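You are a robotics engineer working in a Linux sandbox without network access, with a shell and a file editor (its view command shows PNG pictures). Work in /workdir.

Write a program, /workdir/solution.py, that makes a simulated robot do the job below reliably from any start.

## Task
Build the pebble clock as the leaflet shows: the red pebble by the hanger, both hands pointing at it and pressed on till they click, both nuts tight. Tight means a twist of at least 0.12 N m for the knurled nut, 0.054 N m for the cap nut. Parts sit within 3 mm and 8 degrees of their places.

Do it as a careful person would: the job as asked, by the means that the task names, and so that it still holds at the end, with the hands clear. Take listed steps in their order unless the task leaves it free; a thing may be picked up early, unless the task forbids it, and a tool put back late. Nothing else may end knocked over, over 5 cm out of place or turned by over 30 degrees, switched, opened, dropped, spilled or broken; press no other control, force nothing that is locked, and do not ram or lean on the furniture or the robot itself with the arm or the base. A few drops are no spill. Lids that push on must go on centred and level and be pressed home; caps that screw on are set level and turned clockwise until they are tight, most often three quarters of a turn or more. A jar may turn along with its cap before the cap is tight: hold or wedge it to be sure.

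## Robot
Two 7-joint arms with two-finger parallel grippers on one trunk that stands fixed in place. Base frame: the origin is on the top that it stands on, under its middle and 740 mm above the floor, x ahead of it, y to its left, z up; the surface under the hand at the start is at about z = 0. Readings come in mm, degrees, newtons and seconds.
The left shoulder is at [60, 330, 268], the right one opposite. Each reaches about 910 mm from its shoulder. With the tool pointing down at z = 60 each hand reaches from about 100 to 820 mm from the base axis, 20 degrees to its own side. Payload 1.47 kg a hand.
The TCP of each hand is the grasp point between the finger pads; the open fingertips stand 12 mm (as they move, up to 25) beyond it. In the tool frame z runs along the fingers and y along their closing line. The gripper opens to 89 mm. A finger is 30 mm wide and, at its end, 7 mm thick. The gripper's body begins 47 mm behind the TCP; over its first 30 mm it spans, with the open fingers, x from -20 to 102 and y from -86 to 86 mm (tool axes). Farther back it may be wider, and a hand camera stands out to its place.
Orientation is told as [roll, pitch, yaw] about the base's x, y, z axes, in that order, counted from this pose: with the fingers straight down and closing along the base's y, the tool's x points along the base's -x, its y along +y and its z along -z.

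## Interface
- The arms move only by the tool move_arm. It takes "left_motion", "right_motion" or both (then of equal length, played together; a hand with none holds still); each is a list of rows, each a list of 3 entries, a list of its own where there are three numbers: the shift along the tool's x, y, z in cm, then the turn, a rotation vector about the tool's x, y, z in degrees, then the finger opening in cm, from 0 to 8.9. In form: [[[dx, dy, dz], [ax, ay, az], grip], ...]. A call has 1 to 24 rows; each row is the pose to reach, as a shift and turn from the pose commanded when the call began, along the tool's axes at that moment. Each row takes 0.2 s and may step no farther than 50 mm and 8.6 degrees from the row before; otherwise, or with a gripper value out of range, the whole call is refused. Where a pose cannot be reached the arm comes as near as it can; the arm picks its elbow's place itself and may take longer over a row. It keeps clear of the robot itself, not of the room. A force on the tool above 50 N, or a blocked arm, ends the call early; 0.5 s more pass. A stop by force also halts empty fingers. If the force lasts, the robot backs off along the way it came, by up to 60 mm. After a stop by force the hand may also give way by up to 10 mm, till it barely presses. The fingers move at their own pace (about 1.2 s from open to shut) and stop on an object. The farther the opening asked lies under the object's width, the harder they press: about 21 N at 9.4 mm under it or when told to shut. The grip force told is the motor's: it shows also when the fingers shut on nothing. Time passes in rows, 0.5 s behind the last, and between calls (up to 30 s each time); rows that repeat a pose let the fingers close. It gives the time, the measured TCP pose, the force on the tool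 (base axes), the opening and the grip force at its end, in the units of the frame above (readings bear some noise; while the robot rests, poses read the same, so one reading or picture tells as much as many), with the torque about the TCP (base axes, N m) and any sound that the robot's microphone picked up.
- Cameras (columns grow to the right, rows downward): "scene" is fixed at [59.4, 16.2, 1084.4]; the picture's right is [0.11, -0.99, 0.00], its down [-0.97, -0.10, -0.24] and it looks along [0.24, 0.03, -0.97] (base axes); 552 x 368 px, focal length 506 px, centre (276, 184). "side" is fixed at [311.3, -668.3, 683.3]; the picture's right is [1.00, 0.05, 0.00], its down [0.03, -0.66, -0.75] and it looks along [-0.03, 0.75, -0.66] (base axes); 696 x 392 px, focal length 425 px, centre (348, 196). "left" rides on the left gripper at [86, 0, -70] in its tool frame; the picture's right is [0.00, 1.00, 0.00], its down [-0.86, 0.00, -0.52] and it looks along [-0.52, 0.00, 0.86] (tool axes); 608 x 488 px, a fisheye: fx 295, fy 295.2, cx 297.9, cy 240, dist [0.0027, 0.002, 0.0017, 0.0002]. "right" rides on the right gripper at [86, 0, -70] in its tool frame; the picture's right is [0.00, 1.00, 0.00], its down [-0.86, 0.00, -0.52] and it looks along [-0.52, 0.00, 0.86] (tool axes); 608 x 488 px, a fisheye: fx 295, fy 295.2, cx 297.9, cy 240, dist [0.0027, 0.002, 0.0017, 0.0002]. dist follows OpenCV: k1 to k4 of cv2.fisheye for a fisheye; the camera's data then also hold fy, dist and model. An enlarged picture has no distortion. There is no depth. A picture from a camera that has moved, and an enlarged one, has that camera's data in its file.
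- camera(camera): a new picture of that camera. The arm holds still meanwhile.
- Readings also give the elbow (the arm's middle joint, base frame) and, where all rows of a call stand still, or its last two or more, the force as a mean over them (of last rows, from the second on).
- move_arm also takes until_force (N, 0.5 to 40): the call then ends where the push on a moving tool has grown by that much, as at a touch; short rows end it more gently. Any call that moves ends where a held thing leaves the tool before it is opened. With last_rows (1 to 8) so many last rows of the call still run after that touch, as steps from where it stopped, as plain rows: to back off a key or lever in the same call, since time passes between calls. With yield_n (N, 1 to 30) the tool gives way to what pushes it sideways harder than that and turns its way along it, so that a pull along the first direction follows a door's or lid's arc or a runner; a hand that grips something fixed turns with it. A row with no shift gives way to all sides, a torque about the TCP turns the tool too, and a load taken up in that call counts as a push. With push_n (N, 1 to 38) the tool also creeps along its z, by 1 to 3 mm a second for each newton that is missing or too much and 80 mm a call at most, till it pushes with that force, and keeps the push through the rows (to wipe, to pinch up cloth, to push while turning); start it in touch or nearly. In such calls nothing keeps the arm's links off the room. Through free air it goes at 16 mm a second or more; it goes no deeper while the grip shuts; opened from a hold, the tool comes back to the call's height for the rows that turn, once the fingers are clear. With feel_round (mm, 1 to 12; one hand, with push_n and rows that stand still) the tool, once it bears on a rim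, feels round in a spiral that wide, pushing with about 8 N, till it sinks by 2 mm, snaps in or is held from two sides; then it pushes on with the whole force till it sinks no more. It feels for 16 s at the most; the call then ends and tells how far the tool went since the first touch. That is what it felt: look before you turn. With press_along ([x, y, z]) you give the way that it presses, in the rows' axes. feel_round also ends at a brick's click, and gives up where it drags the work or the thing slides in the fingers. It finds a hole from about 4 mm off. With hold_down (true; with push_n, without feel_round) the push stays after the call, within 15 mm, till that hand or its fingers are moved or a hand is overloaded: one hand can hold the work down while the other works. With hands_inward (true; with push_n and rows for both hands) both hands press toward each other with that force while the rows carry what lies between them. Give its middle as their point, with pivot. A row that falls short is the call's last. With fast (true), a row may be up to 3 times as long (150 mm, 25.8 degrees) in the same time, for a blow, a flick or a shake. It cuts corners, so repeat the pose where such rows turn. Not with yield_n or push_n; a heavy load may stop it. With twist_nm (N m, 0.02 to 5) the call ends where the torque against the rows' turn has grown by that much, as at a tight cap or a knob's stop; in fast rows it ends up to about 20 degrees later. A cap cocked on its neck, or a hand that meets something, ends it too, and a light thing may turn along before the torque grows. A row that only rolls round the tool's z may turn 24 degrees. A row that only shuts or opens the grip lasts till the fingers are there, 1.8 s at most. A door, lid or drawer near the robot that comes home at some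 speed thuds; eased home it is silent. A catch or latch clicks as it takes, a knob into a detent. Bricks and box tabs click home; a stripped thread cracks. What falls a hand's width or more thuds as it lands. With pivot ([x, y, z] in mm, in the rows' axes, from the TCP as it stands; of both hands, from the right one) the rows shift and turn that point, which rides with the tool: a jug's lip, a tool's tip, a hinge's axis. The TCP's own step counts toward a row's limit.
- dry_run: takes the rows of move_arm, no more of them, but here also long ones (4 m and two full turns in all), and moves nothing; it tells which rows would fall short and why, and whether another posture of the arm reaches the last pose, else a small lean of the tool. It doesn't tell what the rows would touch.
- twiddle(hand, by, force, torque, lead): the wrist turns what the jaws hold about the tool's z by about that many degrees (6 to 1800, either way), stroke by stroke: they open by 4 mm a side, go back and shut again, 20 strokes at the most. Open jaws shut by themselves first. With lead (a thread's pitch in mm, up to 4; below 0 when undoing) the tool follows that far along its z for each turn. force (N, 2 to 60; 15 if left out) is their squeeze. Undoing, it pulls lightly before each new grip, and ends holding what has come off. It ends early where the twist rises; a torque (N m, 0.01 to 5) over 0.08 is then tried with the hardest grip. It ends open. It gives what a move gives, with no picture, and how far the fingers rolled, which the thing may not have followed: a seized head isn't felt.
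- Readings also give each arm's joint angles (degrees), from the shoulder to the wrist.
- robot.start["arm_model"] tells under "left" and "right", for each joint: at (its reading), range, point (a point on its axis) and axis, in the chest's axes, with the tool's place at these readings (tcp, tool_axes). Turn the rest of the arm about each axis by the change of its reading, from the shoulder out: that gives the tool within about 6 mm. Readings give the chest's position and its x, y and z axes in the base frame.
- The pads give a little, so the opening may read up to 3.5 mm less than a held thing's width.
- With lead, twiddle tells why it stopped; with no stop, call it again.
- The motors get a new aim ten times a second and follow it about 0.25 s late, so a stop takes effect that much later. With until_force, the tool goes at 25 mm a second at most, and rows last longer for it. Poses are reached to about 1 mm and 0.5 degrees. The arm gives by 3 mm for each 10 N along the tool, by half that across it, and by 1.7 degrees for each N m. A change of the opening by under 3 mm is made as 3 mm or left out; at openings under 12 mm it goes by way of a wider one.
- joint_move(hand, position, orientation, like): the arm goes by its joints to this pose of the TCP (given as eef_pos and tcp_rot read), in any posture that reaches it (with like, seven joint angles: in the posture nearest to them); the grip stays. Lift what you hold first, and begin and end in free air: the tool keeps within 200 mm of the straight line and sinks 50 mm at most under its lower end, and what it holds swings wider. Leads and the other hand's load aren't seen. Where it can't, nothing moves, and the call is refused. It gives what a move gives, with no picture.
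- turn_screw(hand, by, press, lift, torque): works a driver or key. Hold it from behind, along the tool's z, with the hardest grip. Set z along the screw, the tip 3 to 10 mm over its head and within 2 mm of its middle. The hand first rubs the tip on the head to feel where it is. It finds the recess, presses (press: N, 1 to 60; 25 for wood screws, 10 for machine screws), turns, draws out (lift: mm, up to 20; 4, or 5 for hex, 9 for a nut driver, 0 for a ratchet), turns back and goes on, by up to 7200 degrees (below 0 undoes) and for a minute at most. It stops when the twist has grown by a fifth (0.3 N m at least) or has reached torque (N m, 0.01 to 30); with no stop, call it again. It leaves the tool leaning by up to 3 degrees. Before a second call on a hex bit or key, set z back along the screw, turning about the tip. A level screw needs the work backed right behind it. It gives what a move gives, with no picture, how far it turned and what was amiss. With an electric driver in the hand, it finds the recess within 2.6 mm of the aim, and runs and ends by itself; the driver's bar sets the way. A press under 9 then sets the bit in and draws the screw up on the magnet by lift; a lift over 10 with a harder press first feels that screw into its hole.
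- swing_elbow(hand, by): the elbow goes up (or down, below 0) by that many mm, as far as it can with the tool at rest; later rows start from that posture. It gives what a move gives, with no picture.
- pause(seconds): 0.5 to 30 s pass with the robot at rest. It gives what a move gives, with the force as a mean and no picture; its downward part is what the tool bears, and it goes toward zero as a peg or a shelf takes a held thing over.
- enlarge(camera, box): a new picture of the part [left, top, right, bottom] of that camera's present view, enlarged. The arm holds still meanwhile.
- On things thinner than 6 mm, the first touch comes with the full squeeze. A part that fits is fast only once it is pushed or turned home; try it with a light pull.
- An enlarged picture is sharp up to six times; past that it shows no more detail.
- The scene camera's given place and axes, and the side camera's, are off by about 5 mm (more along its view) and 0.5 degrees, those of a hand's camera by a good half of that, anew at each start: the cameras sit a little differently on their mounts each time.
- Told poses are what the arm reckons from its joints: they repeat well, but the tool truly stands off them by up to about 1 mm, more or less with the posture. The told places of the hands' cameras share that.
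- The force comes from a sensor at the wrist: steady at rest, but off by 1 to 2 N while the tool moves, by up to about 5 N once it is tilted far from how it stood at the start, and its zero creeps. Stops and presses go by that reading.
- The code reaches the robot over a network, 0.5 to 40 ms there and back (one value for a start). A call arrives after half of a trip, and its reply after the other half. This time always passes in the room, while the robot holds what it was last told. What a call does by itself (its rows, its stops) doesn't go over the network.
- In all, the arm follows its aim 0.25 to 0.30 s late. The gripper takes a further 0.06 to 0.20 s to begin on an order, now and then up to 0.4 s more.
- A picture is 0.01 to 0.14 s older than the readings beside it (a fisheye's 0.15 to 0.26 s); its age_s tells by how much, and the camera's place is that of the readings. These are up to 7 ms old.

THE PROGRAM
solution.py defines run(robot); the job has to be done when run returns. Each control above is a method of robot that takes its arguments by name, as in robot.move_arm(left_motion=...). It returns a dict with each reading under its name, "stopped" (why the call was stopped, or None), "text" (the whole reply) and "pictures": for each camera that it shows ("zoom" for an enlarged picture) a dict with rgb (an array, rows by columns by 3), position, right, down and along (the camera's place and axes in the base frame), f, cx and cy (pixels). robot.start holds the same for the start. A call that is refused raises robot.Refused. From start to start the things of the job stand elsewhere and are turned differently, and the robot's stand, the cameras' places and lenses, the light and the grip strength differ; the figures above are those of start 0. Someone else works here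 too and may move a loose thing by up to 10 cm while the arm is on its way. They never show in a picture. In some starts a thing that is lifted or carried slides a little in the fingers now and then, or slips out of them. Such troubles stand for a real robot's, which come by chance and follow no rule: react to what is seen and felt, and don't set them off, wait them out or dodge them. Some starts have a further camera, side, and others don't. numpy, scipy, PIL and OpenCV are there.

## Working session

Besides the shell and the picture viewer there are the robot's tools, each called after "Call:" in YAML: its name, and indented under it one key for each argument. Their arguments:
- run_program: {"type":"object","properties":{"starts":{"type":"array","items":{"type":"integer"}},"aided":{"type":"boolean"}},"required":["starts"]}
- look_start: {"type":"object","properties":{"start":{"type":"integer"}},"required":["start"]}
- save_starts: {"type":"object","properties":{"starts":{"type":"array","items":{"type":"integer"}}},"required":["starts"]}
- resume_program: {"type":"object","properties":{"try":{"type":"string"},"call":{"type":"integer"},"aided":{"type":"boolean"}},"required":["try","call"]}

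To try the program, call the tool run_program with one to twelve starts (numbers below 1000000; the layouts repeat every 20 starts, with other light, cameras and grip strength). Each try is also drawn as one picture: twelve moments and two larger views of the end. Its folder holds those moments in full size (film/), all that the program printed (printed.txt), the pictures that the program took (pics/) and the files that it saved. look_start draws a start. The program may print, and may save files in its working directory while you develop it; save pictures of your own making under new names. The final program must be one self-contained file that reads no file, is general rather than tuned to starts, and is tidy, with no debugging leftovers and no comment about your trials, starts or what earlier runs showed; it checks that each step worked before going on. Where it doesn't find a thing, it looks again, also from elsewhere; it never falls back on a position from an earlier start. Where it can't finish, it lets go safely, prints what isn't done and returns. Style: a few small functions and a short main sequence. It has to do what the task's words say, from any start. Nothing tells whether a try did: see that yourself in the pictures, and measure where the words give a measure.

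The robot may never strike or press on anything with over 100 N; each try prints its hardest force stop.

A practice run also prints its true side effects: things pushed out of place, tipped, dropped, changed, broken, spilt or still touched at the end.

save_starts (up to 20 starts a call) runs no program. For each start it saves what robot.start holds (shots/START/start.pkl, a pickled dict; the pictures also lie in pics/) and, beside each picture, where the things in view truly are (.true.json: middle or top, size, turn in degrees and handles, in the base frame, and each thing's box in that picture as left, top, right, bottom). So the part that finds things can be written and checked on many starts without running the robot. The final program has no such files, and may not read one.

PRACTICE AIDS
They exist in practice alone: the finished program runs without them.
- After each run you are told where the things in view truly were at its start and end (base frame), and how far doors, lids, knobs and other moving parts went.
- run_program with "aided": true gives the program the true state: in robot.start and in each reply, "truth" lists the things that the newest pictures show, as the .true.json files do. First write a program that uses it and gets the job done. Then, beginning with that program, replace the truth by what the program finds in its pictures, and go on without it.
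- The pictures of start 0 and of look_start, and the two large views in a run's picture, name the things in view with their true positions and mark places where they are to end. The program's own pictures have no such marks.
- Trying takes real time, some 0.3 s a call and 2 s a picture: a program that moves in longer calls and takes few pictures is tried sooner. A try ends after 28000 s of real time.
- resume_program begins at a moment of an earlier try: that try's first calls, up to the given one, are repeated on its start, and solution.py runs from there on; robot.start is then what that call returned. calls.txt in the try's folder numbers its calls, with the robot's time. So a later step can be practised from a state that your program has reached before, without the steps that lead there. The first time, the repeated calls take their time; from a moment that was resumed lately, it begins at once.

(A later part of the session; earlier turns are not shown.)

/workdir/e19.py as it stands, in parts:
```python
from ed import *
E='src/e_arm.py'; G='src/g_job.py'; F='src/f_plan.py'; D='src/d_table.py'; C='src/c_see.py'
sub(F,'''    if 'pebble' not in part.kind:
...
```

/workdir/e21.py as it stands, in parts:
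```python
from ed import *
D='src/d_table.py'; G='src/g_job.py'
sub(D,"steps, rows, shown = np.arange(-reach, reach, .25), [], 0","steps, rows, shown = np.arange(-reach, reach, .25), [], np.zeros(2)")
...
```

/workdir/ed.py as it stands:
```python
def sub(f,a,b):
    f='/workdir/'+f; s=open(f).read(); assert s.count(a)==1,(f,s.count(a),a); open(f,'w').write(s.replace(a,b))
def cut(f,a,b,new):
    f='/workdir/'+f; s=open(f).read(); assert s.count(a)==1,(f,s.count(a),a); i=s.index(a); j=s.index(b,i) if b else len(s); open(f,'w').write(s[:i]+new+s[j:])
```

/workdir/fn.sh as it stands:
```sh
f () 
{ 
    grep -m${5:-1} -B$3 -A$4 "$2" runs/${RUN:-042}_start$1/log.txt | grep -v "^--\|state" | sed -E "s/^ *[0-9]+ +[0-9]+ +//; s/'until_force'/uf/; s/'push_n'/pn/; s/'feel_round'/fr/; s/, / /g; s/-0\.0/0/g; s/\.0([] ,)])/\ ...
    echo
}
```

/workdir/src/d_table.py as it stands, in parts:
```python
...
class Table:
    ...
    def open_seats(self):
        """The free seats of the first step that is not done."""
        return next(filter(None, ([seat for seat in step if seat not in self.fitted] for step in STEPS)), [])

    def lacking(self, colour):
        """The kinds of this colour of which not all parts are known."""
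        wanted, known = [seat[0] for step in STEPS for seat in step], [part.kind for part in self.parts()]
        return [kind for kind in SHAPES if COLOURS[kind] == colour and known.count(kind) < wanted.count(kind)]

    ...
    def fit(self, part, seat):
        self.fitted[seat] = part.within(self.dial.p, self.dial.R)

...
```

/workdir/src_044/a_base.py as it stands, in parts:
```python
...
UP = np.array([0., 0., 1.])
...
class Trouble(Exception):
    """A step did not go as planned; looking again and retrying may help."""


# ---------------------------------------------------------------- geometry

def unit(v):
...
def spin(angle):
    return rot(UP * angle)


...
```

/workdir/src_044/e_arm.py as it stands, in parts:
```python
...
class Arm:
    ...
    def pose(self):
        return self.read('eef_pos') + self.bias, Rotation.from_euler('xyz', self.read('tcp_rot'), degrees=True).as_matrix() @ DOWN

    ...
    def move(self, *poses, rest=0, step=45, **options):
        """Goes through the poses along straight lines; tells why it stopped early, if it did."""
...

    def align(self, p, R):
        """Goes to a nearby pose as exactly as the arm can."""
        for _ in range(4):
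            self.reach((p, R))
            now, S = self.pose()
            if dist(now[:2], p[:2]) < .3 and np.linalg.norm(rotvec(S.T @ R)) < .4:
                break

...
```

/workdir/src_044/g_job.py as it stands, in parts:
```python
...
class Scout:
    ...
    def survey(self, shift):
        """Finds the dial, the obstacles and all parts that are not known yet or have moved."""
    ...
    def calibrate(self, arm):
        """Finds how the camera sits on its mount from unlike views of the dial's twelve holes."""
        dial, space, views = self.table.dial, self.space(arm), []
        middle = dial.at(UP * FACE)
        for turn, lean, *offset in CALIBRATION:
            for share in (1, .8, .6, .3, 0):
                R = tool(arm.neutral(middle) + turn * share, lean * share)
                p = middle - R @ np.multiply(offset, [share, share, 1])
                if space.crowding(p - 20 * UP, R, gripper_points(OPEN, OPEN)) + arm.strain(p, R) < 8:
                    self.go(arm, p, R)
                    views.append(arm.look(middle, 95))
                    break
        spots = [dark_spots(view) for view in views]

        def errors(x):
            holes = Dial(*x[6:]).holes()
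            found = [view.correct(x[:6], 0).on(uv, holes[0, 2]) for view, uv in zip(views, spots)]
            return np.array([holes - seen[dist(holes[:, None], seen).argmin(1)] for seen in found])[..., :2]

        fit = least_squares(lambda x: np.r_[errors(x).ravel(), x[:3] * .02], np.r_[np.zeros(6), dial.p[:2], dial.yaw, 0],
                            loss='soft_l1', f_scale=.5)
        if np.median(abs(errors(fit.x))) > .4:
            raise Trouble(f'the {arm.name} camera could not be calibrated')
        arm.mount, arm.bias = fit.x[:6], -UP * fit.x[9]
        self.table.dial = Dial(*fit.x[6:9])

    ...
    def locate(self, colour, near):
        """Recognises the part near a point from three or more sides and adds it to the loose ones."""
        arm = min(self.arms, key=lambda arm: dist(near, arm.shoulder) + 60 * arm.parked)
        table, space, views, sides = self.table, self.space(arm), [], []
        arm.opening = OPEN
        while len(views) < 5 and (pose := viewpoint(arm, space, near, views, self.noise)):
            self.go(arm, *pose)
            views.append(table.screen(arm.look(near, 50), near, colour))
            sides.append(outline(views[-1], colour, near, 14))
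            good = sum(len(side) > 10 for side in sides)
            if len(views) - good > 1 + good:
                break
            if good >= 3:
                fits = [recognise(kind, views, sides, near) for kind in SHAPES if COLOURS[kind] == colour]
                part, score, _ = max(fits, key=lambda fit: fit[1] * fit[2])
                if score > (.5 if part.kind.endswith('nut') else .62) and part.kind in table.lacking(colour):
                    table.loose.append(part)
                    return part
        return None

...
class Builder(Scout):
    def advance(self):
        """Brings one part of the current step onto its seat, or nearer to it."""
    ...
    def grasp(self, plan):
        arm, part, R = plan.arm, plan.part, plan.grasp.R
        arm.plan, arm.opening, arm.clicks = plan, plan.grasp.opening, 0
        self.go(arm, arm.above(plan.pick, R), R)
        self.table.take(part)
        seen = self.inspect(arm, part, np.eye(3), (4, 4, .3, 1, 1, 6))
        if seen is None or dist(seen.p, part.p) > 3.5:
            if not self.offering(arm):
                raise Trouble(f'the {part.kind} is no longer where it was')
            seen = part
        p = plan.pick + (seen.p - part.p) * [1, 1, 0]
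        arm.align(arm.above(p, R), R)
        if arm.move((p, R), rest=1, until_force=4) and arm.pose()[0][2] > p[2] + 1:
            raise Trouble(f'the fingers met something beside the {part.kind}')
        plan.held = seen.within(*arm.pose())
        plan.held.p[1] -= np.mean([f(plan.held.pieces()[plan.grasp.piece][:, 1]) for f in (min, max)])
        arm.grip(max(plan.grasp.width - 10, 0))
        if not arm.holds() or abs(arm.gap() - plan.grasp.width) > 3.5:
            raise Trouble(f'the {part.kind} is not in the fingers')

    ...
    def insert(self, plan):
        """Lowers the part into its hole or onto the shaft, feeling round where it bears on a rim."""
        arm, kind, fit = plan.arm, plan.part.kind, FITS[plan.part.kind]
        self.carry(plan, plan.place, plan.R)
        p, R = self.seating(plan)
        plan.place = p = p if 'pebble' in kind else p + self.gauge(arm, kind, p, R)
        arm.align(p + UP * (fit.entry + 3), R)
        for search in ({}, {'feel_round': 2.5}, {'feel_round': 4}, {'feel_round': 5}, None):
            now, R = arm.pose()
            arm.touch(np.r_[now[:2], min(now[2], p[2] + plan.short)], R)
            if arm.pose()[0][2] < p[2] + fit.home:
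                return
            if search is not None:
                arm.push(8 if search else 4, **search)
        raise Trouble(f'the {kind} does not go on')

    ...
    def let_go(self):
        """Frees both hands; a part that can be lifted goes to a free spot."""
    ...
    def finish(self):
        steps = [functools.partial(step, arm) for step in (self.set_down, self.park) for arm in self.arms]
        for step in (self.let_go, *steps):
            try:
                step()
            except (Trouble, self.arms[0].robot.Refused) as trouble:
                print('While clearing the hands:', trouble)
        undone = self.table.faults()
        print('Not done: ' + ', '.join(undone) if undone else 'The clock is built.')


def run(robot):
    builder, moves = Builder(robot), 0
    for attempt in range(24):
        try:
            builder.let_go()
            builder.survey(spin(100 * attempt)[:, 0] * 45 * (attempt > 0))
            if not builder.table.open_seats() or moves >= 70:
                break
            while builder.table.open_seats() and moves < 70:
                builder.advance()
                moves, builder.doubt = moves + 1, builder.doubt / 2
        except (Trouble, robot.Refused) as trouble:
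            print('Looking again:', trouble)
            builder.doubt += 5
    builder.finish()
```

```bash
cd /workdir && cat > /tmp/e.py <<'EOF'
from ed import *
sub('src/g_job.py','''        if np.median(abs(errors(fit.x))) > .4:''','''        if np.median(abs(errors(fit.x))) > .9:''')
sub('src/g_job.py','''                if score > (.5 if part.kind.endswith('nut') else .62) and part.kind in table.lacking(colour):
''','''                enough = (.5 if part.kind.endswith('nut') else .62) - min(self.doubt, 15) / 150
                if score > enough and part.kind in table.lacking(colour) and part.p[2] > -3:
''')
sub('src/g_job.py','''        arm.align(p + UP * (fit.entry + 3), R)
        for search''','''        arm.approach(p + UP * (fit.entry + 3), R, f'something lies on the seat of the {kind}')
        arm.align(p + UP * (fit.entry + 3), R)
        for search''')
sub('src/g_job.py','''        if arm.move((p, R), rest=1, until_force=4) and arm.pose()[0][2] > p[2] + 1:
            raise Trouble(f'the fingers met something beside the {part.kind}')
''','''        arm.approach(p, R, f'the fingers met something beside the {part.kind}')
''')
sub('src/e_arm.py','''    def align(self, p, R):''','''    def approach(self, p, R, complaint):
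        """Goes down to a pose where nothing should be in the way."""
        if self.move((p, R), rest=1, until_force=4) and self.pose()[0][2] > p[2] + 1:
            raise Trouble(complaint)

    def align(self, p, R):''')
cut('src/g_job.py','def run(robot):',None,'''def run(robot):
    builder, moves = Builder(robot), 0
    for attempt in range(24):
        try:
            builder.let_go()
            builder.survey(spin(100 * attempt)[:, 0] * 45 * (attempt > 0))
            if not builder.table.open_seats() or moves >= 70:
                break
            while builder.table.open_seats() and moves < 70:
                builder.advance()
                moves, builder.doubt = moves + 1, builder.doubt / 2
        except (*SETBACKS, robot.Refused) as trouble:
            print('Looking again:', trouble)
            builder.doubt += 5
            if builder.doubt > 40:
                break
    builder.finish()
''')
sub('src/g_job.py','except (Trouble, self.arms[0].robot.Refused) as trouble:','except (*SETBACKS, self.arms[0].robot.Refused) as trouble:')
sub('src/a_base.py','''looking again and retrying may help."""
''','''looking again and retrying may help."""


SETBACKS = (Trouble, ValueError, IndexError, cv2.error)     # the others come of pictures that show too little
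''')
EOF
PYTHONPATH=. python3 /tmp/e.py; grep -h "Looking again" runs/04[24]_start*/log.txt | sed -E 's/(grey|black|red) pebble/pebble/' | sort | uniq -c | sort -rn; ./mk.sh dev
```

```text
     20 Looking again: the right arm has no free way
     20 Looking again: a part is out of reach
     16 Looking again: the pebble was not found
      8 Looking again: the dial has moved
      5 Looking again: the pebble is not where it was let go
      4 Looking again: the pebble is no longer where it was
      4 Looking again: the part slipped out of the fingers
      3 Looking again: the pebble does not go on
      2 Looking again: the hour hand is no longer where it was
      1 Looking again: the left camera could not be calibrated
      1 Looking again: the left arm met something
      1 Looking again: the knurled nut is no longer where it was
      1 Looking again: the hour hand was not found
      1 Looking again: the cap nut is no longer where it was
1723 solution.py
```

Call:
run_program:
  starts: [39,40,41,42,44,46,47,48,51,53,59,79]
  aided: true

```text
start 39: the program ran to its end; ended at 1633 s after 886 calls; force stops 0; side effects: none; picture: runs/045_start39/film.png
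truly, at the start (base frame, mm): clock dial middle [317.0, 106.0, 33.0], turned 173.0 degrees; pegged pebble middle [298.0, -156.0, 17.0], turned 62.0 degrees; pegged pebble middle [264.0, 416.0, 23.0], turned 85.0 degrees; pegged pebble middle [264.0, 360.0, 23.0], turned -155.0 degrees; pegged pebble middle [330.0, -205.0, 24.0], turned 12.0 degrees; pegged pebble middle [264.0, 304.0, 23.0], turned 43.0 degrees; pegged pebble middle [320.0, 416.0, 23.0], turned -129.0 degrees; pegged pebble middle [464.0, -126.0, 14.0], turned -74.0 degrees; pegged pebble middle [320.0, 360.0, 23.0], turned -136.0 degrees; pegged pebble middle [320.0, 304.0, 23.0], turned 129.0 degrees; pegged pebble middle [387.0, -207.0, 24.0], turned -99.0 degrees; pegged pebble middle [376.0, 416.0, 23.0], turned 177.0 degrees; pegged pebble middle [376.0, 360.0, 23.0], turned -177.0 degrees; knurled nut middle [271.0, -151.0, 18.0], turned 93.0 degrees; hour hand middle [189.0, -101.0, 13.0], turned -114.0 degrees; minute hand middle [278.0, -337.0, 5.0], turned 93.0 degrees
truly, at the end (base frame, mm): clock dial middle [317.0, 107.0, 33.0], turned 173.0 degrees; pegged pebble middle [312.0, 54.0, 38.0], turned 22.0 degrees; pegged pebble middle [381.0, 148.0, 37.0], turned 56.0 degrees; pegged pebble middle [292.0, 184.0, 37.0], turned -156.0 degrees; pegged pebble middle [251.0, 129.0, 38.0], turned 13.0 degrees; pegged pebble middle [373.0, 80.0, 37.0], turned 30.0 degrees; pegged pebble middle [257.0, 94.0, 37.0], turned -144.0 degrees; pegged pebble middle [327.0, 189.0, 38.0], turned -73.0 degrees; pegged pebble middle [360.0, 175.0, 37.0], turned -151.0 degrees; pegged pebble middle [278.0, 66.0, 37.0], turned 129.0 degrees; pegged pebble middle [387.0, 113.0, 38.0], turned -69.0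 degrees; pegged pebble middle [265.0, 161.0, 37.0], turned -153.0 degrees; pegged pebble middle [346.0, 59.0, 37.0], turned 153.0 degrees; knurled nut middle [319.0, 121.0, 38.0], turned 82.0 degrees; hour hand middle [317.0, 106.0, 48.0], turned 174.0 degrees; minute hand middle [316.0, 98.0, 57.0], turned 172.0 degrees
The clock is built. x1
1678  1633 end

start 40: the program ran to its end; ended at 1554 s after 806 calls; force stops 0; side effects: none; picture: runs/045_start40/film.png
truly, at the start (base frame, mm): clock dial middle [315.0, 71.0, 33.0], turned -95.0 degrees; pegged pebble middle [360.0, -211.0, 24.0], turned -168.0 degrees; pegged pebble middle [264.0, 366.0, 23.0], turned 85.0 degrees; pegged pebble middle [264.0, 310.0, 23.0], turned -155.0 degrees; pegged pebble middle [300.0, -285.0, 17.0], turned 76.0 degrees; pegged pebble middle [264.0, 254.0, 23.0], turned 43.0 degrees; pegged pebble middle [320.0, 366.0, 23.0], turned -129.0 degrees; pegged pebble middle [402.0, -136.0, 14.0], turned -154.0 degrees; pegged pebble middle [320.0, 310.0, 23.0], turned -136.0 degrees; pegged pebble middle [320.0, 254.0, 23.0], turned 129.0 degrees; pegged pebble middle [399.0, -284.0, 24.0], turned -113.0 degrees; pegged pebble middle [376.0, 366.0, 23.0], turned 177.0 degrees; pegged pebble middle [376.0, 310.0, 23.0], turned -177.0 degrees; knurled nut middle [300.0, -203.0, 18.0], turned 74.0 degrees; hour hand middle [229.0, -96.0, 5.0], turned -125.0 degrees; minute hand middle [214.0, -297.0, 15.0], turned -55.0 degrees
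truly, at the end (base frame, mm): clock dial middle [313.0, 68.0, 33.0], turned -95.0 degrees; pegged pebble middle [366.0, 63.0, 38.0], turned 180.0 degrees; pegged pebble middle [243.0, 108.0, 37.0], turned -34.0 degrees; pegged pebble middle [260.0, 13.0, 37.0], turned -173.0 degrees; pegged pebble middle [293.0, 1.0, 38.0], turned 16.0 degrees; pegged pebble middle [237.0, 40.0, 37.0], turned 43.0 degrees; pegged pebble middle [360.0, 99.0, 37.0], turned -117.0 degrees; pegged pebble middle [305.0, 137.0, 38.0], turned -154.0 degrees; pegged pebble middle [269.0, 131.0, 37.0], turned -136.0 degrees; pegged pebble middle [327.0, 9.0, 37.0], turned 153.0 degrees; pegged pebble middle [231.0, 76.0, 38.0], turned -143.0 degrees; pegged pebble middle [338.0, 125.0, 37.0], turned -154.0 degrees; pegged pebble middle [354.0, 31.0, 37.0], turned -151.0 degrees; knurled nut middle [299.0, 69.0, 38.0], turned 79.0 degrees; hour hand middle [314.0, 68.0, 48.0], turned -95.0 degrees; minute hand middle [322.0, 68.0, 57.0], turned -94.0 degrees
The clock is built. x1
1628  1554 end

start 41: the program ran to its end; ended at 2021 s after 1065 calls; force stops 0; side effects: none; picture: runs/045_start41/film.png
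truly, at the start (base frame, mm): clock dial middle [228.0, 94.0, 33.0], turned 70.0 degrees; pegged pebble middle [311.0, -72.0, 14.0], turned -39.0 degrees; pegged pebble middle [214.0, 416.0, 23.0], turned 85.0 degrees; pegged pebble middle [214.0, 360.0, 23.0], turned -155.0 degrees; pegged pebble middle [299.0, -210.0, 24.0], turned 14.0 degrees; pegged pebble middle [214.0, 304.0, 23.0], turned 43.0 degrees; pegged pebble middle [270.0, 416.0, 23.0], turned -129.0 degrees; pegged pebble middle [393.0, -159.0, 14.0], turned 136.0 degrees; pegged pebble middle [270.0, 360.0, 23.0], turned -136.0 degrees; pegged pebble middle [270.0, 304.0, 23.0], turned 129.0 degrees; pegged pebble middle [405.0, -235.0, 14.0], turned 7.0 degrees; pegged pebble middle [326.0, 416.0, 23.0], turned 177.0 degrees; pegged pebble middle [326.0, 360.0, 23.0], turned -177.0 degrees; knurled nut middle [240.0, -158.0, 18.0], turned 90.0 degrees; hour hand middle [228.0, -106.0, 13.0], turned -26.0 degrees; minute hand middle [228.0, -322.0, 5.0], turned 127.0 degrees
truly, at the end (base frame, mm): clock dial middle [231.0, 95.0, 33.0], turned 70.0 degrees; pegged pebble middle [182.0, 114.0, 38.0], turned 51.0 degrees; pegged pebble middle [256.0, 24.0, 37.0], turned -119.0 degrees; pegged pebble middle [312.0, 103.0, 37.0], turned 158.0 degrees; pegged pebble middle [308.0, 68.0, 38.0], turned 15.0 degrees; pegged pebble middle [233.0, 158.0, 37.0], turned 33.0 degrees; pegged pebble middle [296.0, 135.0, 37.0], turned -160.0 degrees; pegged pebble middle [221.0, 26.0, 38.0], turned 136.0 degrees; pegged pebble middle [289.0, 39.0, 37.0], turned -135.0 degrees; pegged pebble middle [193.0, 47.0, 37.0], turned 128.0 degrees; pegged pebble middle [268.0, 154.0, 38.0], turned 82.0 degrees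; pegged pebble middle [178.0, 79.0, 37.0], turned 145.0 degrees; pegged pebble middle [201.0, 143.0, 37.0], turned -175.0 degrees; knurled nut middle [244.0, 91.0, 38.0], turned 97.0 degrees; hour hand middle [230.0, 95.0, 48.0], turned 73.0 degrees; minute hand middle [222.0, 98.0, 57.0], turned 72.0 degrees
the red pebble is no longer where it was x4
the cap nut is no longer where it was x1
The clock is built. x1
2032  2020 end

start 42: the program ran to its end; ended at 2756 s after 1432 calls; force stops 0; side effects: none; picture: runs/045_start42/film.png
truly, at the start (base frame, mm): clock dial middle [237.0, 38.0, 33.0], turned -82.0 degrees; pegged pebble middle [300.0, -200.0, 24.0], turned -152.0 degrees; pegged pebble middle [217.0, 367.0, 23.0], turned 85.0 degrees; pegged pebble middle [216.0, 311.0, 23.0], turned -156.0 degrees; pegged pebble middle [300.0, -260.0, 24.0], turned 14.0 degrees; pegged pebble middle [216.0, 255.0, 23.0], turned 42.0 degrees; pegged pebble middle [273.0, 366.0, 23.0], turned -130.0 degrees; pegged pebble middle [321.0, -154.0, 22.0], turned -167.0 degrees; pegged pebble middle [272.0, 310.0, 23.0], turned -137.0 degrees; pegged pebble middle [272.0, 254.0, 23.0], turned 128.0 degrees; pegged pebble middle [430.0, -248.0, 14.0], turned -26.0 degrees; pegged pebble middle [329.0, 366.0, 23.0], turned 176.0 degrees; pegged pebble middle [328.0, 310.0, 23.0], turned -178.0 degrees; knurled nut middle [240.0, -208.0, 18.0], turned 90.0 degrees; hour hand middle [185.0, -123.0, 6.0], turned -2.0 degrees; minute hand middle [184.0, -389.0, 5.0], turned 136.0 degrees
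truly, at the end (base frame, mm): clock dial middle [236.0, 39.0, 33.0], turned -82.0 degrees; pegged pebble middle [289.0, 47.0, 38.0], turned -167.0 degrees; pegged pebble middle [262.0, -16.0, 37.0], turned -79.0 degrees; pegged pebble middle [179.0, 91.0, 37.0], turned -128.0 degrees; pegged pebble middle [230.0, -29.0, 38.0], turned 28.0 degrees; pegged pebble middle [275.0, 80.0, 37.0], turned 42.0 degrees; pegged pebble middle [168.0, -4.0, 37.0], turned -145.0 degrees; pegged pebble middle [213.0, 104.0, 38.0], turned -153.0 degrees; pegged pebble middle [285.0, 12.0, 37.0], turned -133.0 degrees; pegged pebble middle [197.0, -25.0, 37.0], turned 130.0 degrees; pegged pebble middle [154.0, 28.0, 38.0], turned 4.0 degrees; pegged pebble middle [247.0, 101.0, 37.0], turned -139.0 degrees; pegged pebble middle [159.0, 63.0, 37.0], turned -148.0 degrees; knurled nut middle [222.0, 37.0, 38.0], turned 89.0 degrees; hour hand middle [237.0, 40.0, 48.0], turned -82.0 degrees; minute hand middle [244.0, 41.0, 57.0], turned -81.0 degrees
the part slipped out of the fingers x2
the hour hand is no longer where it was x2
The clock is built. x1
2533  2756 end

start 44: the program ran to its end; ended at 1540 s after 813 calls; force stops 0; side effects: none; picture: runs/045_start44/film.png
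truly, at the start (base frame, mm): clock dial middle [306.0, 75.0, 33.0], turned -90.0 degrees; pegged pebble middle [349.0, -200.0, 24.0], turned -152.0 degrees; pegged pebble middle [265.0, 365.0, 23.0], turned 84.0 degrees; pegged pebble middle [263.0, 309.0, 23.0], turned -157.0 degrees; pegged pebble middle [349.0, -260.0, 24.0], turned 14.0 degrees; pegged pebble middle [262.0, 253.0, 23.0], turned 41.0 degrees; pegged pebble middle [321.0, 363.0, 23.0], turned -131.0 degrees; pegged pebble middle [425.0, -62.0, 10.0], turned -48.0 degrees; pegged pebble middle [319.0, 307.0, 23.0], turned -138.0 degrees; pegged pebble middle [318.0, 251.0, 23.0], turned 127.0 degrees; pegged pebble middle [476.0, -228.0, 14.0], turned -66.0 degrees; pegged pebble middle [377.0, 362.0, 23.0], turned 175.0 degrees; pegged pebble middle [375.0, 306.0, 23.0], turned -179.0 degrees; knurled nut middle [290.0, -208.0, 18.0], turned 90.0 degrees; hour hand middle [300.0, -94.0, 5.0], turned 85.0 degrees; minute hand middle [205.0, -355.0, 5.0], turned 95.0 degrees
truly, at the end (base frame, mm): clock dial middle [305.0, 72.0, 33.0], turned -90.0 degrees; pegged pebble middle [357.0, 74.0, 38.0], turned 150.0 degrees; pegged pebble middle [256.0, 130.0, 37.0], turned 84.0 degrees; pegged pebble middle [349.0, 107.0, 37.0], turned -173.0 degrees; pegged pebble middle [290.0, 5.0, 38.0], turned 17.0 degrees; pegged pebble middle [349.0, 38.0, 37.0], turned 50.0 degrees; pegged pebble middle [325.0, 13.0, 37.0], turned 171.0 degrees; pegged pebble middle [290.0, 140.0, 38.0], turned 35.0 degrees; pegged pebble middle [232.0, 38.0, 37.0], turned -148.0 degrees; pegged pebble middle [324.0, 131.0, 37.0], turned 133.0 degrees; pegged pebble middle [222.0, 72.0, 38.0], turned -64.0 degrees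; pegged pebble middle [232.0, 106.0, 37.0], turned 176.0 degrees; pegged pebble middle [256.0, 14.0, 37.0], turned -149.0 degrees; knurled nut middle [290.0, 72.0, 38.0], turned 82.0 degrees; hour hand middle [305.0, 72.0, 48.0], turned -90.0 degrees; minute hand middle [313.0, 72.0, 57.0], turned -91.0 degrees
The clock is built. x1
1654  1539 end

start 46: the program ran to its end; ended at 1487 s after 813 calls; force stops 0; side effects: none; picture: runs/045_start46/film.png
truly, at the start (base frame, mm): clock dial middle [332.0, 36.0, 33.0], turned -100.0 degrees; pegged pebble middle [342.0, -208.0, 24.0], turned -141.0 degrees; pegged pebble middle [264.0, 366.0, 23.0], turned 85.0 degrees; pegged pebble middle [264.0, 310.0, 23.0], turned -155.0 degrees; pegged pebble middle [354.0, -266.0, 24.0], turned 26.0 degrees; pegged pebble middle [264.0, 254.0, 23.0], turned 43.0 degrees; pegged pebble middle [320.0, 366.0, 23.0], turned -129.0 degrees; pegged pebble middle [404.0, -138.0, 22.0], turned -125.0 degrees; pegged pebble middle [320.0, 310.0, 23.0], turned -136.0 degrees; pegged pebble middle [320.0, 254.0, 23.0], turned 129.0 degrees; pegged pebble middle [409.0, -255.0, 24.0], turned -86.0 degrees; pegged pebble middle [376.0, 366.0, 23.0], turned 177.0 degrees; pegged pebble middle [376.0, 310.0, 23.0], turned -177.0 degrees; knurled nut middle [285.0, -228.0, 18.0], turned 102.0 degrees; hour hand middle [103.0, -77.0, 5.0], turned 23.0 degrees; minute hand middle [202.0, -336.0, 9.0], turned 70.0 degrees
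truly, at the end (base frame, mm): clock dial middle [331.0, 37.0, 33.0], turned -100.0 degrees; pegged pebble middle [383.0, 28.0, 38.0], turned -126.0 degrees; pegged pebble middle [293.0, 103.0, 37.0], turned 131.0 degrees; pegged pebble middle [274.0, -12.0, 37.0], turned -170.0 degrees; pegged pebble middle [306.0, -27.0, 38.0], turned 11.0 degrees; pegged pebble middle [265.0, 82.0, 37.0], turned 51.0 degrees; pegged pebble middle [360.0, 93.0, 37.0], turned -114.0 degrees; pegged pebble middle [251.0, 51.0, 38.0], turned -140.0 degrees; pegged pebble middle [381.0, 63.0, 37.0], turned -129.0 degrees; pegged pebble middle [341.0, -23.0, 37.0], turned 137.0 degrees; pegged pebble middle [329.0, 108.0, 38.0], turned -87.0 degrees; pegged pebble middle [370.0, -4.0, 37.0], turned 177.0 degrees; pegged pebble middle [253.0, 16.0, 37.0], turned -144.0 degrees; knurled nut middle [317.0, 39.0, 38.0], turned 101.0 degrees; hour hand middle [332.0, 37.0, 48.0], turned -100.0 degrees; minute hand middle [340.0, 36.0, 57.0], turned -97.0 degrees
The clock is built. x1
1624  1487 end

start 47: the program ran to its end; ended at 1806 s after 948 calls; force stops 0; side effects: none; picture: runs/045_start47/film.png
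truly, at the start (base frame, mm): clock dial middle [281.0, -6.0, 33.0], turned -10.0 degrees; pegged pebble middle [287.0, -149.0, 11.0], turned 21.0 degrees; pegged pebble middle [214.0, 316.0, 23.0], turned 85.0 degrees; pegged pebble middle [214.0, 260.0, 23.0], turned -155.0 degrees; pegged pebble middle [299.0, -310.0, 24.0], turned 14.0 degrees; pegged pebble middle [214.0, 204.0, 23.0], turned 43.0 degrees; pegged pebble middle [270.0, 316.0, 23.0], turned -129.0 degrees; pegged pebble middle [413.0, -211.0, 14.0], turned 98.0 degrees; pegged pebble middle [270.0, 260.0, 23.0], turned -136.0 degrees; pegged pebble middle [270.0, 204.0, 23.0], turned 129.0 degrees; pegged pebble middle [411.0, -320.0, 14.0], turned -143.0 degrees; pegged pebble middle [326.0, 316.0, 23.0], turned 177.0 degrees; pegged pebble middle [326.0, 260.0, 23.0], turned -177.0 degrees; knurled nut middle [240.0, -258.0, 18.0], turned 90.0 degrees; hour hand middle [169.0, -209.0, 13.0], turned -65.0 degrees; minute hand middle [62.0, -188.0, 5.0], turned -48.0 degrees
truly, at the end (base frame, mm): clock dial middle [281.0, -6.0, 33.0], turned -10.0 degrees; pegged pebble middle [289.0, 47.0, 38.0], turned -154.0 degrees; pegged pebble middle [226.0, 22.0, 37.0], turned -49.0 degrees; pegged pebble middle [235.0, -73.0, 37.0], turned -155.0 degrees; pegged pebble middle [267.0, -87.0, 38.0], turned -1.0 degrees; pegged pebble middle [255.0, 43.0, 37.0], turned 43.0 degrees; pegged pebble middle [322.0, 33.0, 37.0], turned -78.0 degrees; pegged pebble middle [346.0, -32.0, 38.0], turned 112.0 degrees; pegged pebble middle [342.0, 4.0, 37.0], turned -124.0 degrees; pegged pebble middle [303.0, -83.0, 37.0], turned 128.0 degrees; pegged pebble middle [212.0, -9.0, 38.0], turned -142.0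 degrees; pegged pebble middle [332.0, -62.0, 37.0], turned -175.0 degrees; pegged pebble middle [215.0, -43.0, 37.0], turned -162.0 degrees; knurled nut middle [279.0, -20.0, 38.0], turned 95.0 degrees; hour hand middle [281.0, -5.0, 48.0], turned -9.0 degrees; minute hand middle [282.0, 3.0, 57.0], turned -9.0 degrees
the red pebble is no longer where it was x1
The clock is built. x1
1886  1805 end

start 48: the program ran to its end; ended at 1431 s after 761 calls; force stops 0; side effects: none; picture: runs/045_start48/film.png
truly, at the start (base frame, mm): clock dial middle [336.0, 56.0, 33.0], turned -91.0 degrees; pegged pebble middle [334.0, -202.0, 24.0], turned -157.0 degrees; pegged pebble middle [264.0, 366.0, 23.0], turned 85.0 degrees; pegged pebble middle [264.0, 310.0, 23.0], turned -155.0 degrees; pegged pebble middle [329.0, -262.0, 24.0], turned 9.0 degrees; pegged pebble middle [264.0, 254.0, 23.0], turned 43.0 degrees; pegged pebble middle [320.0, 366.0, 23.0], turned -129.0 degrees; pegged pebble middle [474.0, -202.0, 14.0], turned 71.0 degrees; pegged pebble middle [320.0, 310.0, 23.0], turned -136.0 degrees; pegged pebble middle [320.0, 254.0, 23.0], turned 129.0 degrees; pegged pebble middle [505.0, -254.0, 14.0], turned -173.0 degrees; pegged pebble middle [376.0, 366.0, 23.0], turned 177.0 degrees; pegged pebble middle [376.0, 310.0, 23.0], turned -177.0 degrees; knurled nut middle [274.0, -205.0, 18.0], turned 85.0 degrees; hour hand middle [254.0, -121.0, 9.0], turned 42.0 degrees; minute hand middle [191.0, -333.0, 9.0], turned 135.0 degrees
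truly, at the end (base frame, mm): clock dial middle [335.0, 57.0, 33.0], turned -91.0 degrees; pegged pebble middle [388.0, 57.0, 38.0], turned -171.0 degrees; pegged pebble middle [288.0, 116.0, 37.0], turned 85.0 degrees; pegged pebble middle [380.0, 91.0, 37.0], turned -156.0 degrees; pegged pebble middle [252.0, 59.0, 38.0], turned 10.0 degrees; pegged pebble middle [286.0, -1.0, 37.0], turned 43.0 degrees; pegged pebble middle [261.0, 25.0, 37.0], turned -112.0 degrees; pegged pebble middle [320.0, -11.0, 38.0], turned 116.0 degrees; pegged pebble middle [355.0, 116.0, 37.0], turned -151.0 degrees; pegged pebble middle [354.0, -2.0, 37.0], turned 130.0 degrees; pegged pebble middle [322.0, 125.0, 38.0], turned -174.0 degrees; pegged pebble middle [263.0, 92.0, 37.0], turned 177.0 degrees; pegged pebble middle [379.0, 23.0, 37.0], turned -176.0 degrees; knurled nut middle [321.0, 57.0, 38.0], turned 86.0 degrees; hour hand middle [336.0, 56.0, 48.0], turned -94.0 degrees; minute hand middle [344.0, 57.0, 57.0], turned -91.0 degrees
The clock is built. x1
1481  1431 end

start 51: the program ran to its end; ended at 1809 s after 978 calls; force stops 0; side effects: none; picture: runs/045_start51/film.png
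truly, at the start (base frame, mm): clock dial middle [270.0, 40.0, 33.0], turned 82.0 degrees; pegged pebble middle [350.0, -200.0, 24.0], turned -152.0 degrees; pegged pebble middle [264.0, 366.0, 23.0], turned 85.0 degrees; pegged pebble middle [264.0, 310.0, 23.0], turned -155.0 degrees; pegged pebble middle [308.0, -249.0, 22.0], turned -17.0 degrees; pegged pebble middle [264.0, 254.0, 23.0], turned 43.0 degrees; pegged pebble middle [320.0, 366.0, 23.0], turned -129.0 degrees; pegged pebble middle [461.0, -214.0, 14.0], turned -148.0 degrees; pegged pebble middle [320.0, 310.0, 23.0], turned -136.0 degrees; pegged pebble middle [320.0, 254.0, 23.0], turned 129.0 degrees; pegged pebble middle [478.0, -269.0, 14.0], turned 93.0 degrees; pegged pebble middle [376.0, 366.0, 23.0], turned 177.0 degrees; pegged pebble middle [376.0, 310.0, 23.0], turned -177.0 degrees; knurled nut middle [290.0, -208.0, 18.0], turned 90.0 degrees; hour hand middle [239.0, -130.0, 10.0], turned 108.0 degrees; minute hand middle [181.0, -374.0, 5.0], turned 39.0 degrees
truly, at the end (base frame, mm): clock dial middle [269.0, 40.0, 33.0], turned 82.0 degrees; pegged pebble middle [216.0, 47.0, 38.0], turned -154.0 degrees; pegged pebble middle [241.0, -16.0, 37.0], turned 55.0 degrees; pegged pebble middle [337.0, -4.0, 37.0], turned -49.0 degrees; pegged pebble middle [350.0, 29.0, 38.0], turned -17.0 degrees; pegged pebble middle [347.0, 63.0, 37.0], turned 47.0 degrees; pegged pebble middle [220.0, 13.0, 37.0], turned -116.0 degrees; pegged pebble middle [293.0, 106.0, 38.0], turned -21.0 degrees; pegged pebble middle [258.0, 102.0, 37.0], turned -136.0 degrees; pegged pebble middle [309.0, -24.0, 37.0], turned 130.0 degrees; pegged pebble middle [274.0, -29.0, 38.0], turned 109.0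 degrees; pegged pebble middle [229.0, 80.0, 37.0], turned -162.0 degrees; pegged pebble middle [325.0, 92.0, 37.0], turned 114.0 degrees; knurled nut middle [283.0, 38.0, 38.0], turned 89.0 degrees; hour hand middle [268.0, 41.0, 48.0], turned 81.0 degrees; minute hand middle [260.0, 42.0, 57.0], turned 80.0 degrees
the black pebble is not where it was let go x1
The clock is built. x1
1836  1809 end

start 53: the program ran to its end; ended at 1492 s after 775 calls; force stops 0; side effects: none; picture: runs/045_start53/film.png
truly, at the start (base frame, mm): clock dial middle [294.0, 50.0, 33.0], turned -87.0 degrees; pegged pebble middle [372.0, -209.0, 24.0], turned -147.0 degrees; pegged pebble middle [264.0, 366.0, 23.0], turned 85.0 degrees; pegged pebble middle [264.0, 310.0, 23.0], turned -155.0 degrees; pegged pebble middle [377.0, -269.0, 24.0], turned 19.0 degrees; pegged pebble middle [264.0, 254.0, 23.0], turned 43.0 degrees; pegged pebble middle [320.0, 366.0, 23.0], turned -129.0 degrees; pegged pebble middle [423.0, -110.0, 14.0], turned 2.0 degrees; pegged pebble middle [320.0, 310.0, 23.0], turned -136.0 degrees; pegged pebble middle [320.0, 254.0, 23.0], turned 129.0 degrees; pegged pebble middle [434.0, -263.0, 24.0], turned -92.0 degrees; pegged pebble middle [376.0, 366.0, 23.0], turned 177.0 degrees; pegged pebble middle [376.0, 310.0, 23.0], turned -177.0 degrees; knurled nut middle [313.0, -223.0, 18.0], turned 95.0 degrees; hour hand middle [108.0, -129.0, 5.0], turned 154.0 degrees; minute hand middle [175.0, -240.0, 5.0], turned 34.0 degrees
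truly, at the end (base frame, mm): clock dial middle [295.0, 48.0, 33.0], turned -87.0 degrees; pegged pebble middle [348.0, 50.0, 38.0], turned -146.0 degrees; pegged pebble middle [342.0, 16.0, 37.0], turned 115.0 degrees; pegged pebble middle [337.0, 85.0, 37.0], turned -154.0 degrees; pegged pebble middle [284.0, -20.0, 38.0], turned 18.0 degrees; pegged pebble middle [224.0, 10.0, 37.0], turned 46.0 degrees; pegged pebble middle [249.0, -14.0, 37.0], turned -130.0 degrees; pegged pebble middle [211.0, 43.0, 38.0], turned 17.0 degrees; pegged pebble middle [243.0, 104.0, 37.0], turned -136.0 degrees; pegged pebble middle [318.0, -10.0, 37.0], turned 129.0 degrees; pegged pebble middle [277.0, 115.0, 38.0], turned -90.0 degrees; pegged pebble middle [220.0, 78.0, 37.0], turned 161.0 degrees; pegged pebble middle [312.0, 108.0, 37.0], turned 109.0 degrees; knurled nut middle [280.0, 47.0, 38.0], turned 86.0 degrees; hour hand middle [295.0, 48.0, 48.0], turned -87.0 degrees; minute hand middle [303.0, 49.0, 57.0], turned -84.0 degrees
The clock is built. x1
1549  1492 end

start 59: the program ran to its end; ended at 1591 s after 840 calls; force stops 0; side effects: none; picture: runs/045_start59/film.png
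truly, at the start (base frame, mm): clock dial middle [317.0, 106.0, 33.0], turned 173.0 degrees; pegged pebble middle [298.0, -156.0, 17.0], turned 62.0 degrees; pegged pebble middle [264.0, 416.0, 23.0], turned 85.0 degrees; pegged pebble middle [264.0, 360.0, 23.0], turned -155.0 degrees; pegged pebble middle [330.0, -205.0, 24.0], turned 12.0 degrees; pegged pebble middle [264.0, 304.0, 23.0], turned 43.0 degrees; pegged pebble middle [320.0, 416.0, 23.0], turned -129.0 degrees; pegged pebble middle [464.0, -126.0, 14.0], turned -74.0 degrees; pegged pebble middle [320.0, 360.0, 23.0], turned -136.0 degrees; pegged pebble middle [320.0, 304.0, 23.0], turned 129.0 degrees; pegged pebble middle [387.0, -207.0, 24.0], turned -99.0 degrees; pegged pebble middle [376.0, 416.0, 23.0], turned 177.0 degrees; pegged pebble middle [376.0, 360.0, 23.0], turned -177.0 degrees; knurled nut middle [271.0, -151.0, 18.0], turned 93.0 degrees; hour hand middle [189.0, -101.0, 13.0], turned -114.0 degrees; minute hand middle [278.0, -337.0, 5.0], turned 93.0 degrees
truly, at the end (base frame, mm): clock dial middle [316.0, 104.0, 33.0], turned 174.0 degrees; pegged pebble middle [311.0, 52.0, 38.0], turned 42.0 degrees; pegged pebble middle [291.0, 181.0, 37.0], turned 86.0 degrees; pegged pebble middle [277.0, 65.0, 37.0], turned 171.0 degrees; pegged pebble middle [249.0, 127.0, 38.0], turned 11.0 degrees; pegged pebble middle [256.0, 92.0, 37.0], turned 46.0 degrees; pegged pebble middle [373.0, 78.0, 37.0], turned -129.0 degrees; pegged pebble middle [326.0, 187.0, 38.0], turned -59.0 degrees; pegged pebble middle [380.0, 146.0, 37.0], turned -136.0 degrees; pegged pebble middle [359.0, 173.0, 37.0], turned 134.0 degrees; pegged pebble middle [386.0, 112.0, 38.0], turned -144.0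 degrees; pegged pebble middle [263.0, 159.0, 37.0], turned -161.0 degrees; pegged pebble middle [346.0, 56.0, 37.0], turned 139.0 degrees; knurled nut middle [318.0, 119.0, 38.0], turned 97.0 degrees; hour hand middle [314.0, 104.0, 48.0], turned 168.0 degrees; minute hand middle [315.0, 96.0, 57.0], turned 173.0 degrees
The clock is built. x1
1688  1591 end

start 79: the program ran to its end; ended at 4423 s after 2857 calls; force stops 0; side effects: none; picture: runs/045_start79/film.png
truly, at the start (base frame, mm): clock dial middle [317.0, 106.0, 33.0], turned 173.0 degrees; pegged pebble middle [298.0, -156.0, 17.0], turned 62.0 degrees; pegged pebble middle [264.0, 416.0, 23.0], turned 85.0 degrees; pegged pebble middle [264.0, 360.0, 23.0], turned -155.0 degrees; pegged pebble middle [330.0, -205.0, 24.0], turned 12.0 degrees; pegged pebble middle [264.0, 304.0, 23.0], turned 43.0 degrees; pegged pebble middle [320.0, 416.0, 23.0], turned -129.0 degrees; pegged pebble middle [464.0, -126.0, 14.0], turned -74.0 degrees; pegged pebble middle [320.0, 360.0, 23.0], turned -136.0 degrees; pegged pebble middle [320.0, 304.0, 23.0], turned 129.0 degrees; pegged pebble middle [387.0, -207.0, 24.0], turned -99.0 degrees; pegged pebble middle [376.0, 416.0, 23.0], turned 177.0 degrees; pegged pebble middle [376.0, 360.0, 23.0], turned -177.0 degrees; knurled nut middle [271.0, -151.0, 18.0], turned 93.0 degrees; hour hand middle [189.0, -101.0, 13.0], turned -114.0 degrees; minute hand middle [278.0, -337.0, 5.0], turned 93.0 degrees
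truly, at the end (base frame, mm): clock dial middle [317.0, 106.0, 33.0], turned 173.0 degrees; pegged pebble middle [312.0, 53.0, 38.0], turned 25.0 degrees; pegged pebble middle [264.0, 416.0, 23.0], turned 85.0 degrees; pegged pebble middle [264.0, 360.0, 23.0], turned -155.0 degrees; pegged pebble middle [252.0, 129.0, 38.0], turned 9.0 degrees; pegged pebble middle [264.0, 304.0, 23.0], turned 43.0 degrees; pegged pebble middle [320.0, 416.0, 23.0], turned -129.0 degrees; pegged pebble middle [327.0, 189.0, 38.0], turned -75.0 degrees; pegged pebble middle [320.0, 360.0, 23.0], turned -136.0 degrees; pegged pebble middle [320.0, 304.0, 23.0], turned 129.0 degrees; pegged pebble middle [386.0, 113.0, 38.0], turned -71.0 degrees; pegged pebble middle [376.0, 416.0, 23.0], turned 177.0 degrees; pegged pebble middle [376.0, 360.0, 23.0], turned -177.0 degrees; knurled nut middle [319.0, 121.0, 38.0], turned 37.0 degrees; hour hand middle [189.0, -101.0, 13.0], turned -114.0 degrees; minute hand middle [278.0, -337.0, 5.0], turned 93.0 degrees
the fingers met something beside the knurled nut x2
a part is out of reach x5
the grey pebble was not found x5
Not done: grey pebble, grey pebble, grey pebble, grey pebble, grey pebble, grey pebble, grey pebble, grey pebb x1
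3531  4422 end
```

```bash
cd /workdir; . ./fn.sh; grep -n "Looking\|FITTED\|strays\|cal " runs/045_start79/log.txt | cut -c1-110; RUN=045 W=170 f 79 'strays' 0 45
```

```text
2:  68    74 cal right [-2.19, -0.03, 2.39, 0.21, 0.02, 0.14] 0.81
5: 103   112 cal left [0.48, -1.03, 0.28, 0.08, 0.1, -0.3] 1.61
7: 107   112 strays 38 loose 0 fitted 0
41:Looking again: the fingers met something beside the knurled nut
43: 640   546 strays 21 loose 7 fitted 0
65:Looking again: a part is out of reach
66: 964   874 strays 19 loose 7 fitted 0
86:Looking again: a part is out of reach
87:1303  1231 strays 16 loose 6 fitted 0
105:Looking again: the fingers met something beside the knurled nut
107:1527  1513 strays 19 loose 7 fitted 0
163:1912  2083 FITTED knurle [319.8, 120.2, 39.0] t0 h6 1
190:1968  2170 FITTED red pe [311.8, 53.0, 43.2] t2 h25 2
206:1995  2212 FITTED black  [252.3, 128.2, 42.7] t0 h9 3
222:2023  2254 FITTED black  [387.0, 112.2, 42.7] t1 h-71 4
238:2049  2290 FITTED black  [327.7, 187.5, 42.8] t0 h-75 5
240:Looking again: the grey pebble was not found
241:2083  2336 strays 27 loose 3 fitted 5
258:Looking again: the grey pebble was not found
259:2296  2644 strays 28 loose 3 fitted 5
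278:Looking again: a part is out of reach
279:2497  2931 strays 27 loose 3 fitted 5
297:Looking again: a part is out of reach
298:2680  3197 strays 31 loose 3 fitted 5
317:Looking again: the grey pebble was not found
319:2889  3506 strays 25 loose 3 fitted 5
340:Looking again: the grey pebble was not found
341:3148  3881 strays 20 loose 3 fitted 5
361:Looking again: the grey pebble was not found
362:3349  4172 strays 24 loose 3 fitted 5
379:Looking again: a part is out of reach
strays 38 loose 0 fitted 0
locate dark [244 166 43] 2 l [] -> None  10s
locate dark [238 84 43] 4 l [] -> None  18s
locate dark [262 31 43] 4 l [] -> None  15s
locate dark [277 -74 9] 5 r [('bla' 0 0.14) ('gre' 0 0.14) ('hou' 0 0.39)] -> None  45s
locate brass [273 -152 17] 3 r [('knu' 0.75 0.66) ('cap' 0.59 0.3)] -> knurle [271.5 -151.2 18.5] t0 h93 | true d[0.5 -0.2 0.5] t0 y93 21s
locate red [296 -154 17] 3 r [('red' 0.81 0.8) ('min' 0 0.3)] -> red pe [294.8 -154.3 19.6] t63 h146 | true d[0.2 -0.6 0.6] t64 y62 19s
locate brass [272 -204 17] 3 r [('knu' 0 0.35) ('cap' 0.69 0.75)] -> cap nu [271.3 -203.7 18.7] t0 h-81 | true none 22s
locate dark [331 -205 29] 3 r [('bla' 0.86 0.85) ('gre' 0.67 0.47) ('hou' 0.57 0.32)] -> black  [331.1 -205.4 28.9] t0 h11 | true d[1.1 -0.4 0] t0 y12 20s
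locate dark [388 -207 29] 3 r [('bla' 0.85 0.85) ('gre' 0.57 0.46) ('hou' 0 0.31)] -> black  [386.9 -207.1 29.1] t0 h-99 | true d[-0.1 -0.1 0.2] t0 y-99 23s
locate dark [419 -168 9] 5 r [] -> None  20s
locate dark [466 -127 9] 3 r [('bla' 0.87 0.58) ('gre' 0.56 0.37) ('hou' 0 0.27)] -> black  [465 -127.3 19.2] t0 h-74 | true d[1 -1.3 0.2] t0 y-74 21s
locate dark [507 -89 9] 5 r [('bla' 0 0.06) ('gre' 0 0.06) ('hou' 0 0.18)] -> None  52s
locate dark [381 98 43] 2 l [] -> None  14s
locate dark [336 213 43] 2 l [] -> None  9s
locate dark [303 238 9] 2 l [] -> None  12s
locate dark [186 -102 9] 3 r [('bla' 0 0.14) ('gre' 0 0.15) ('hou' 0.77 0.53)] -> hour h [177.2 -94.5 7.3] t26 h-28 | true d[0.7 -0.2 0.5] t25 y-114 27s
locate dark [223 -265 17] 5 r [('bla' 0 0.09) ('gre' 0 0.1) ('hou' 0 0.24)] -> None  44s
locate red [282 -338 9] 3 r [('red' 0 0.13) ('min' 0.78 0.76)] -> minute [302 -335.9 4.9] t0 h-177 | true d[0.6 0 -0.1] t0 y93 33s
route r [404 -247 80] [384 -322 80] [[381 -250 80] [366 -306 80]]
locate dark [357 -274 9] 5 r [('bla' 0 0.08) ('gre' 0 0.08) ('hou' 0 0.35)] -> None  20s
PLAN knurle [271.5 -151.2 18.5] t0 h93 l yaw -206 lean 0 roll -0 off 10.7 depth 3.2 w 20.2 hold 3.2 -> None [499 39 27] yaw -236 tip 0 t0 short 0.5 cost [inf 21.6] 5.1s
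inspect #302 knurle [271.5 -151.2 18.5] t0 h93 n 58 sc 0.77 fill 0.94 OK ('d' [0 0.7 0] [0 0 0]) | true d[0.4 0.5 0.6] t0 y93.0
#307 l 3 {uf: 4} [261.7 -145.1 39.5] [0 0 155] F [0 -0.4 -0.1] g28.8/0 [z18 t0 y93]
#308 l 1 {} [261.8 -145.2 39.7] [0 0 155] F [-0.1 -0.5 0.3] g19.2/25 [z18 t1 y87]
#309 l 3 {uf: 6} [262.2 -145.4 99.5] [0 0 155] F [-0.3 -0.2 -0.3] g19.2/25 [z78 t1 y87]
#312 l 2 {uf: 3} [498.5 38.6 33.3] [0 0 124] F [-0.4 -0.3 -0.1] g19.2/25 [z12 t1 y57] STOP2 touch
#313 l 1 {} [498.3 38.2 33.7] [0 0 124] F [-1.2 -1 1] g28.4/0 [z4 t0 y57]
locate brass [505 30 6] 3 l [('knu' 0.82 0.77) ('cap' 0.62 0.29)] -> knurle [505.2 29.4 4.4] t0 h13 | true d[0.2 0.4 0.4] t0 y57 12s
PLAN knurle [505.2 29.4 4.4] t0 h13 l yaw -249 lean 0 roll 0 off 0 depth 2 w 20 hold 2 -> [0 0] [319 121 61] yaw -249 tip 0 t0 short 0 cost [24] 4.1s
inspect #330 knurle [505.2 29.4 4.4] t0 h13 n 73 sc 0.83 fill 0.94 OK ('d' [-0.2 -0.1 0] [0 0 -1]) | true d[0 0.2 0.4] t0 y57.0
#335 l 3 {uf: 4} [505.6 28.9 42.8] [0 0 111] F [-0.6 -0.3 0.3] g28.4/0 [z4 t0 y57] STOP2 touch
Looking again: the fingers met something beside the knurled nut
#336 l 1 {} [505.5 29 42.7] [0 0 111] F [-0.7 -0.5 0.3] g28.4/0 [z4 t0 y57]
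strays 21 loose 7 fitted 0
locate dark [356 261 9] 5 l [('bla' 0 0.11) ('gre' 0 0.11) ('hou' 0 0.29)] -> None  27s
route l [288 300 169] [270 283 146] [[294 290 169] [280 277 146]]
locate dark [319 232 9] 2 l [] -> None  9s
locate dark [325 211 43] 2 l [] -> None  6s
locate dark [262 218 43] 2 l [] -> None  7s
locate dark [232 90 43] 2 l [] -> None  6s
locate dark [192 96 9] 2 l [] -> None  6s
locate dark [288 -74 9] 5 r [('bla' 0 0.13) ('gre' 0 0.13) ('hou' 0 0.35)] -> None  27s
locate dark [357 -76 9] 4 r [] -> None  13s
```

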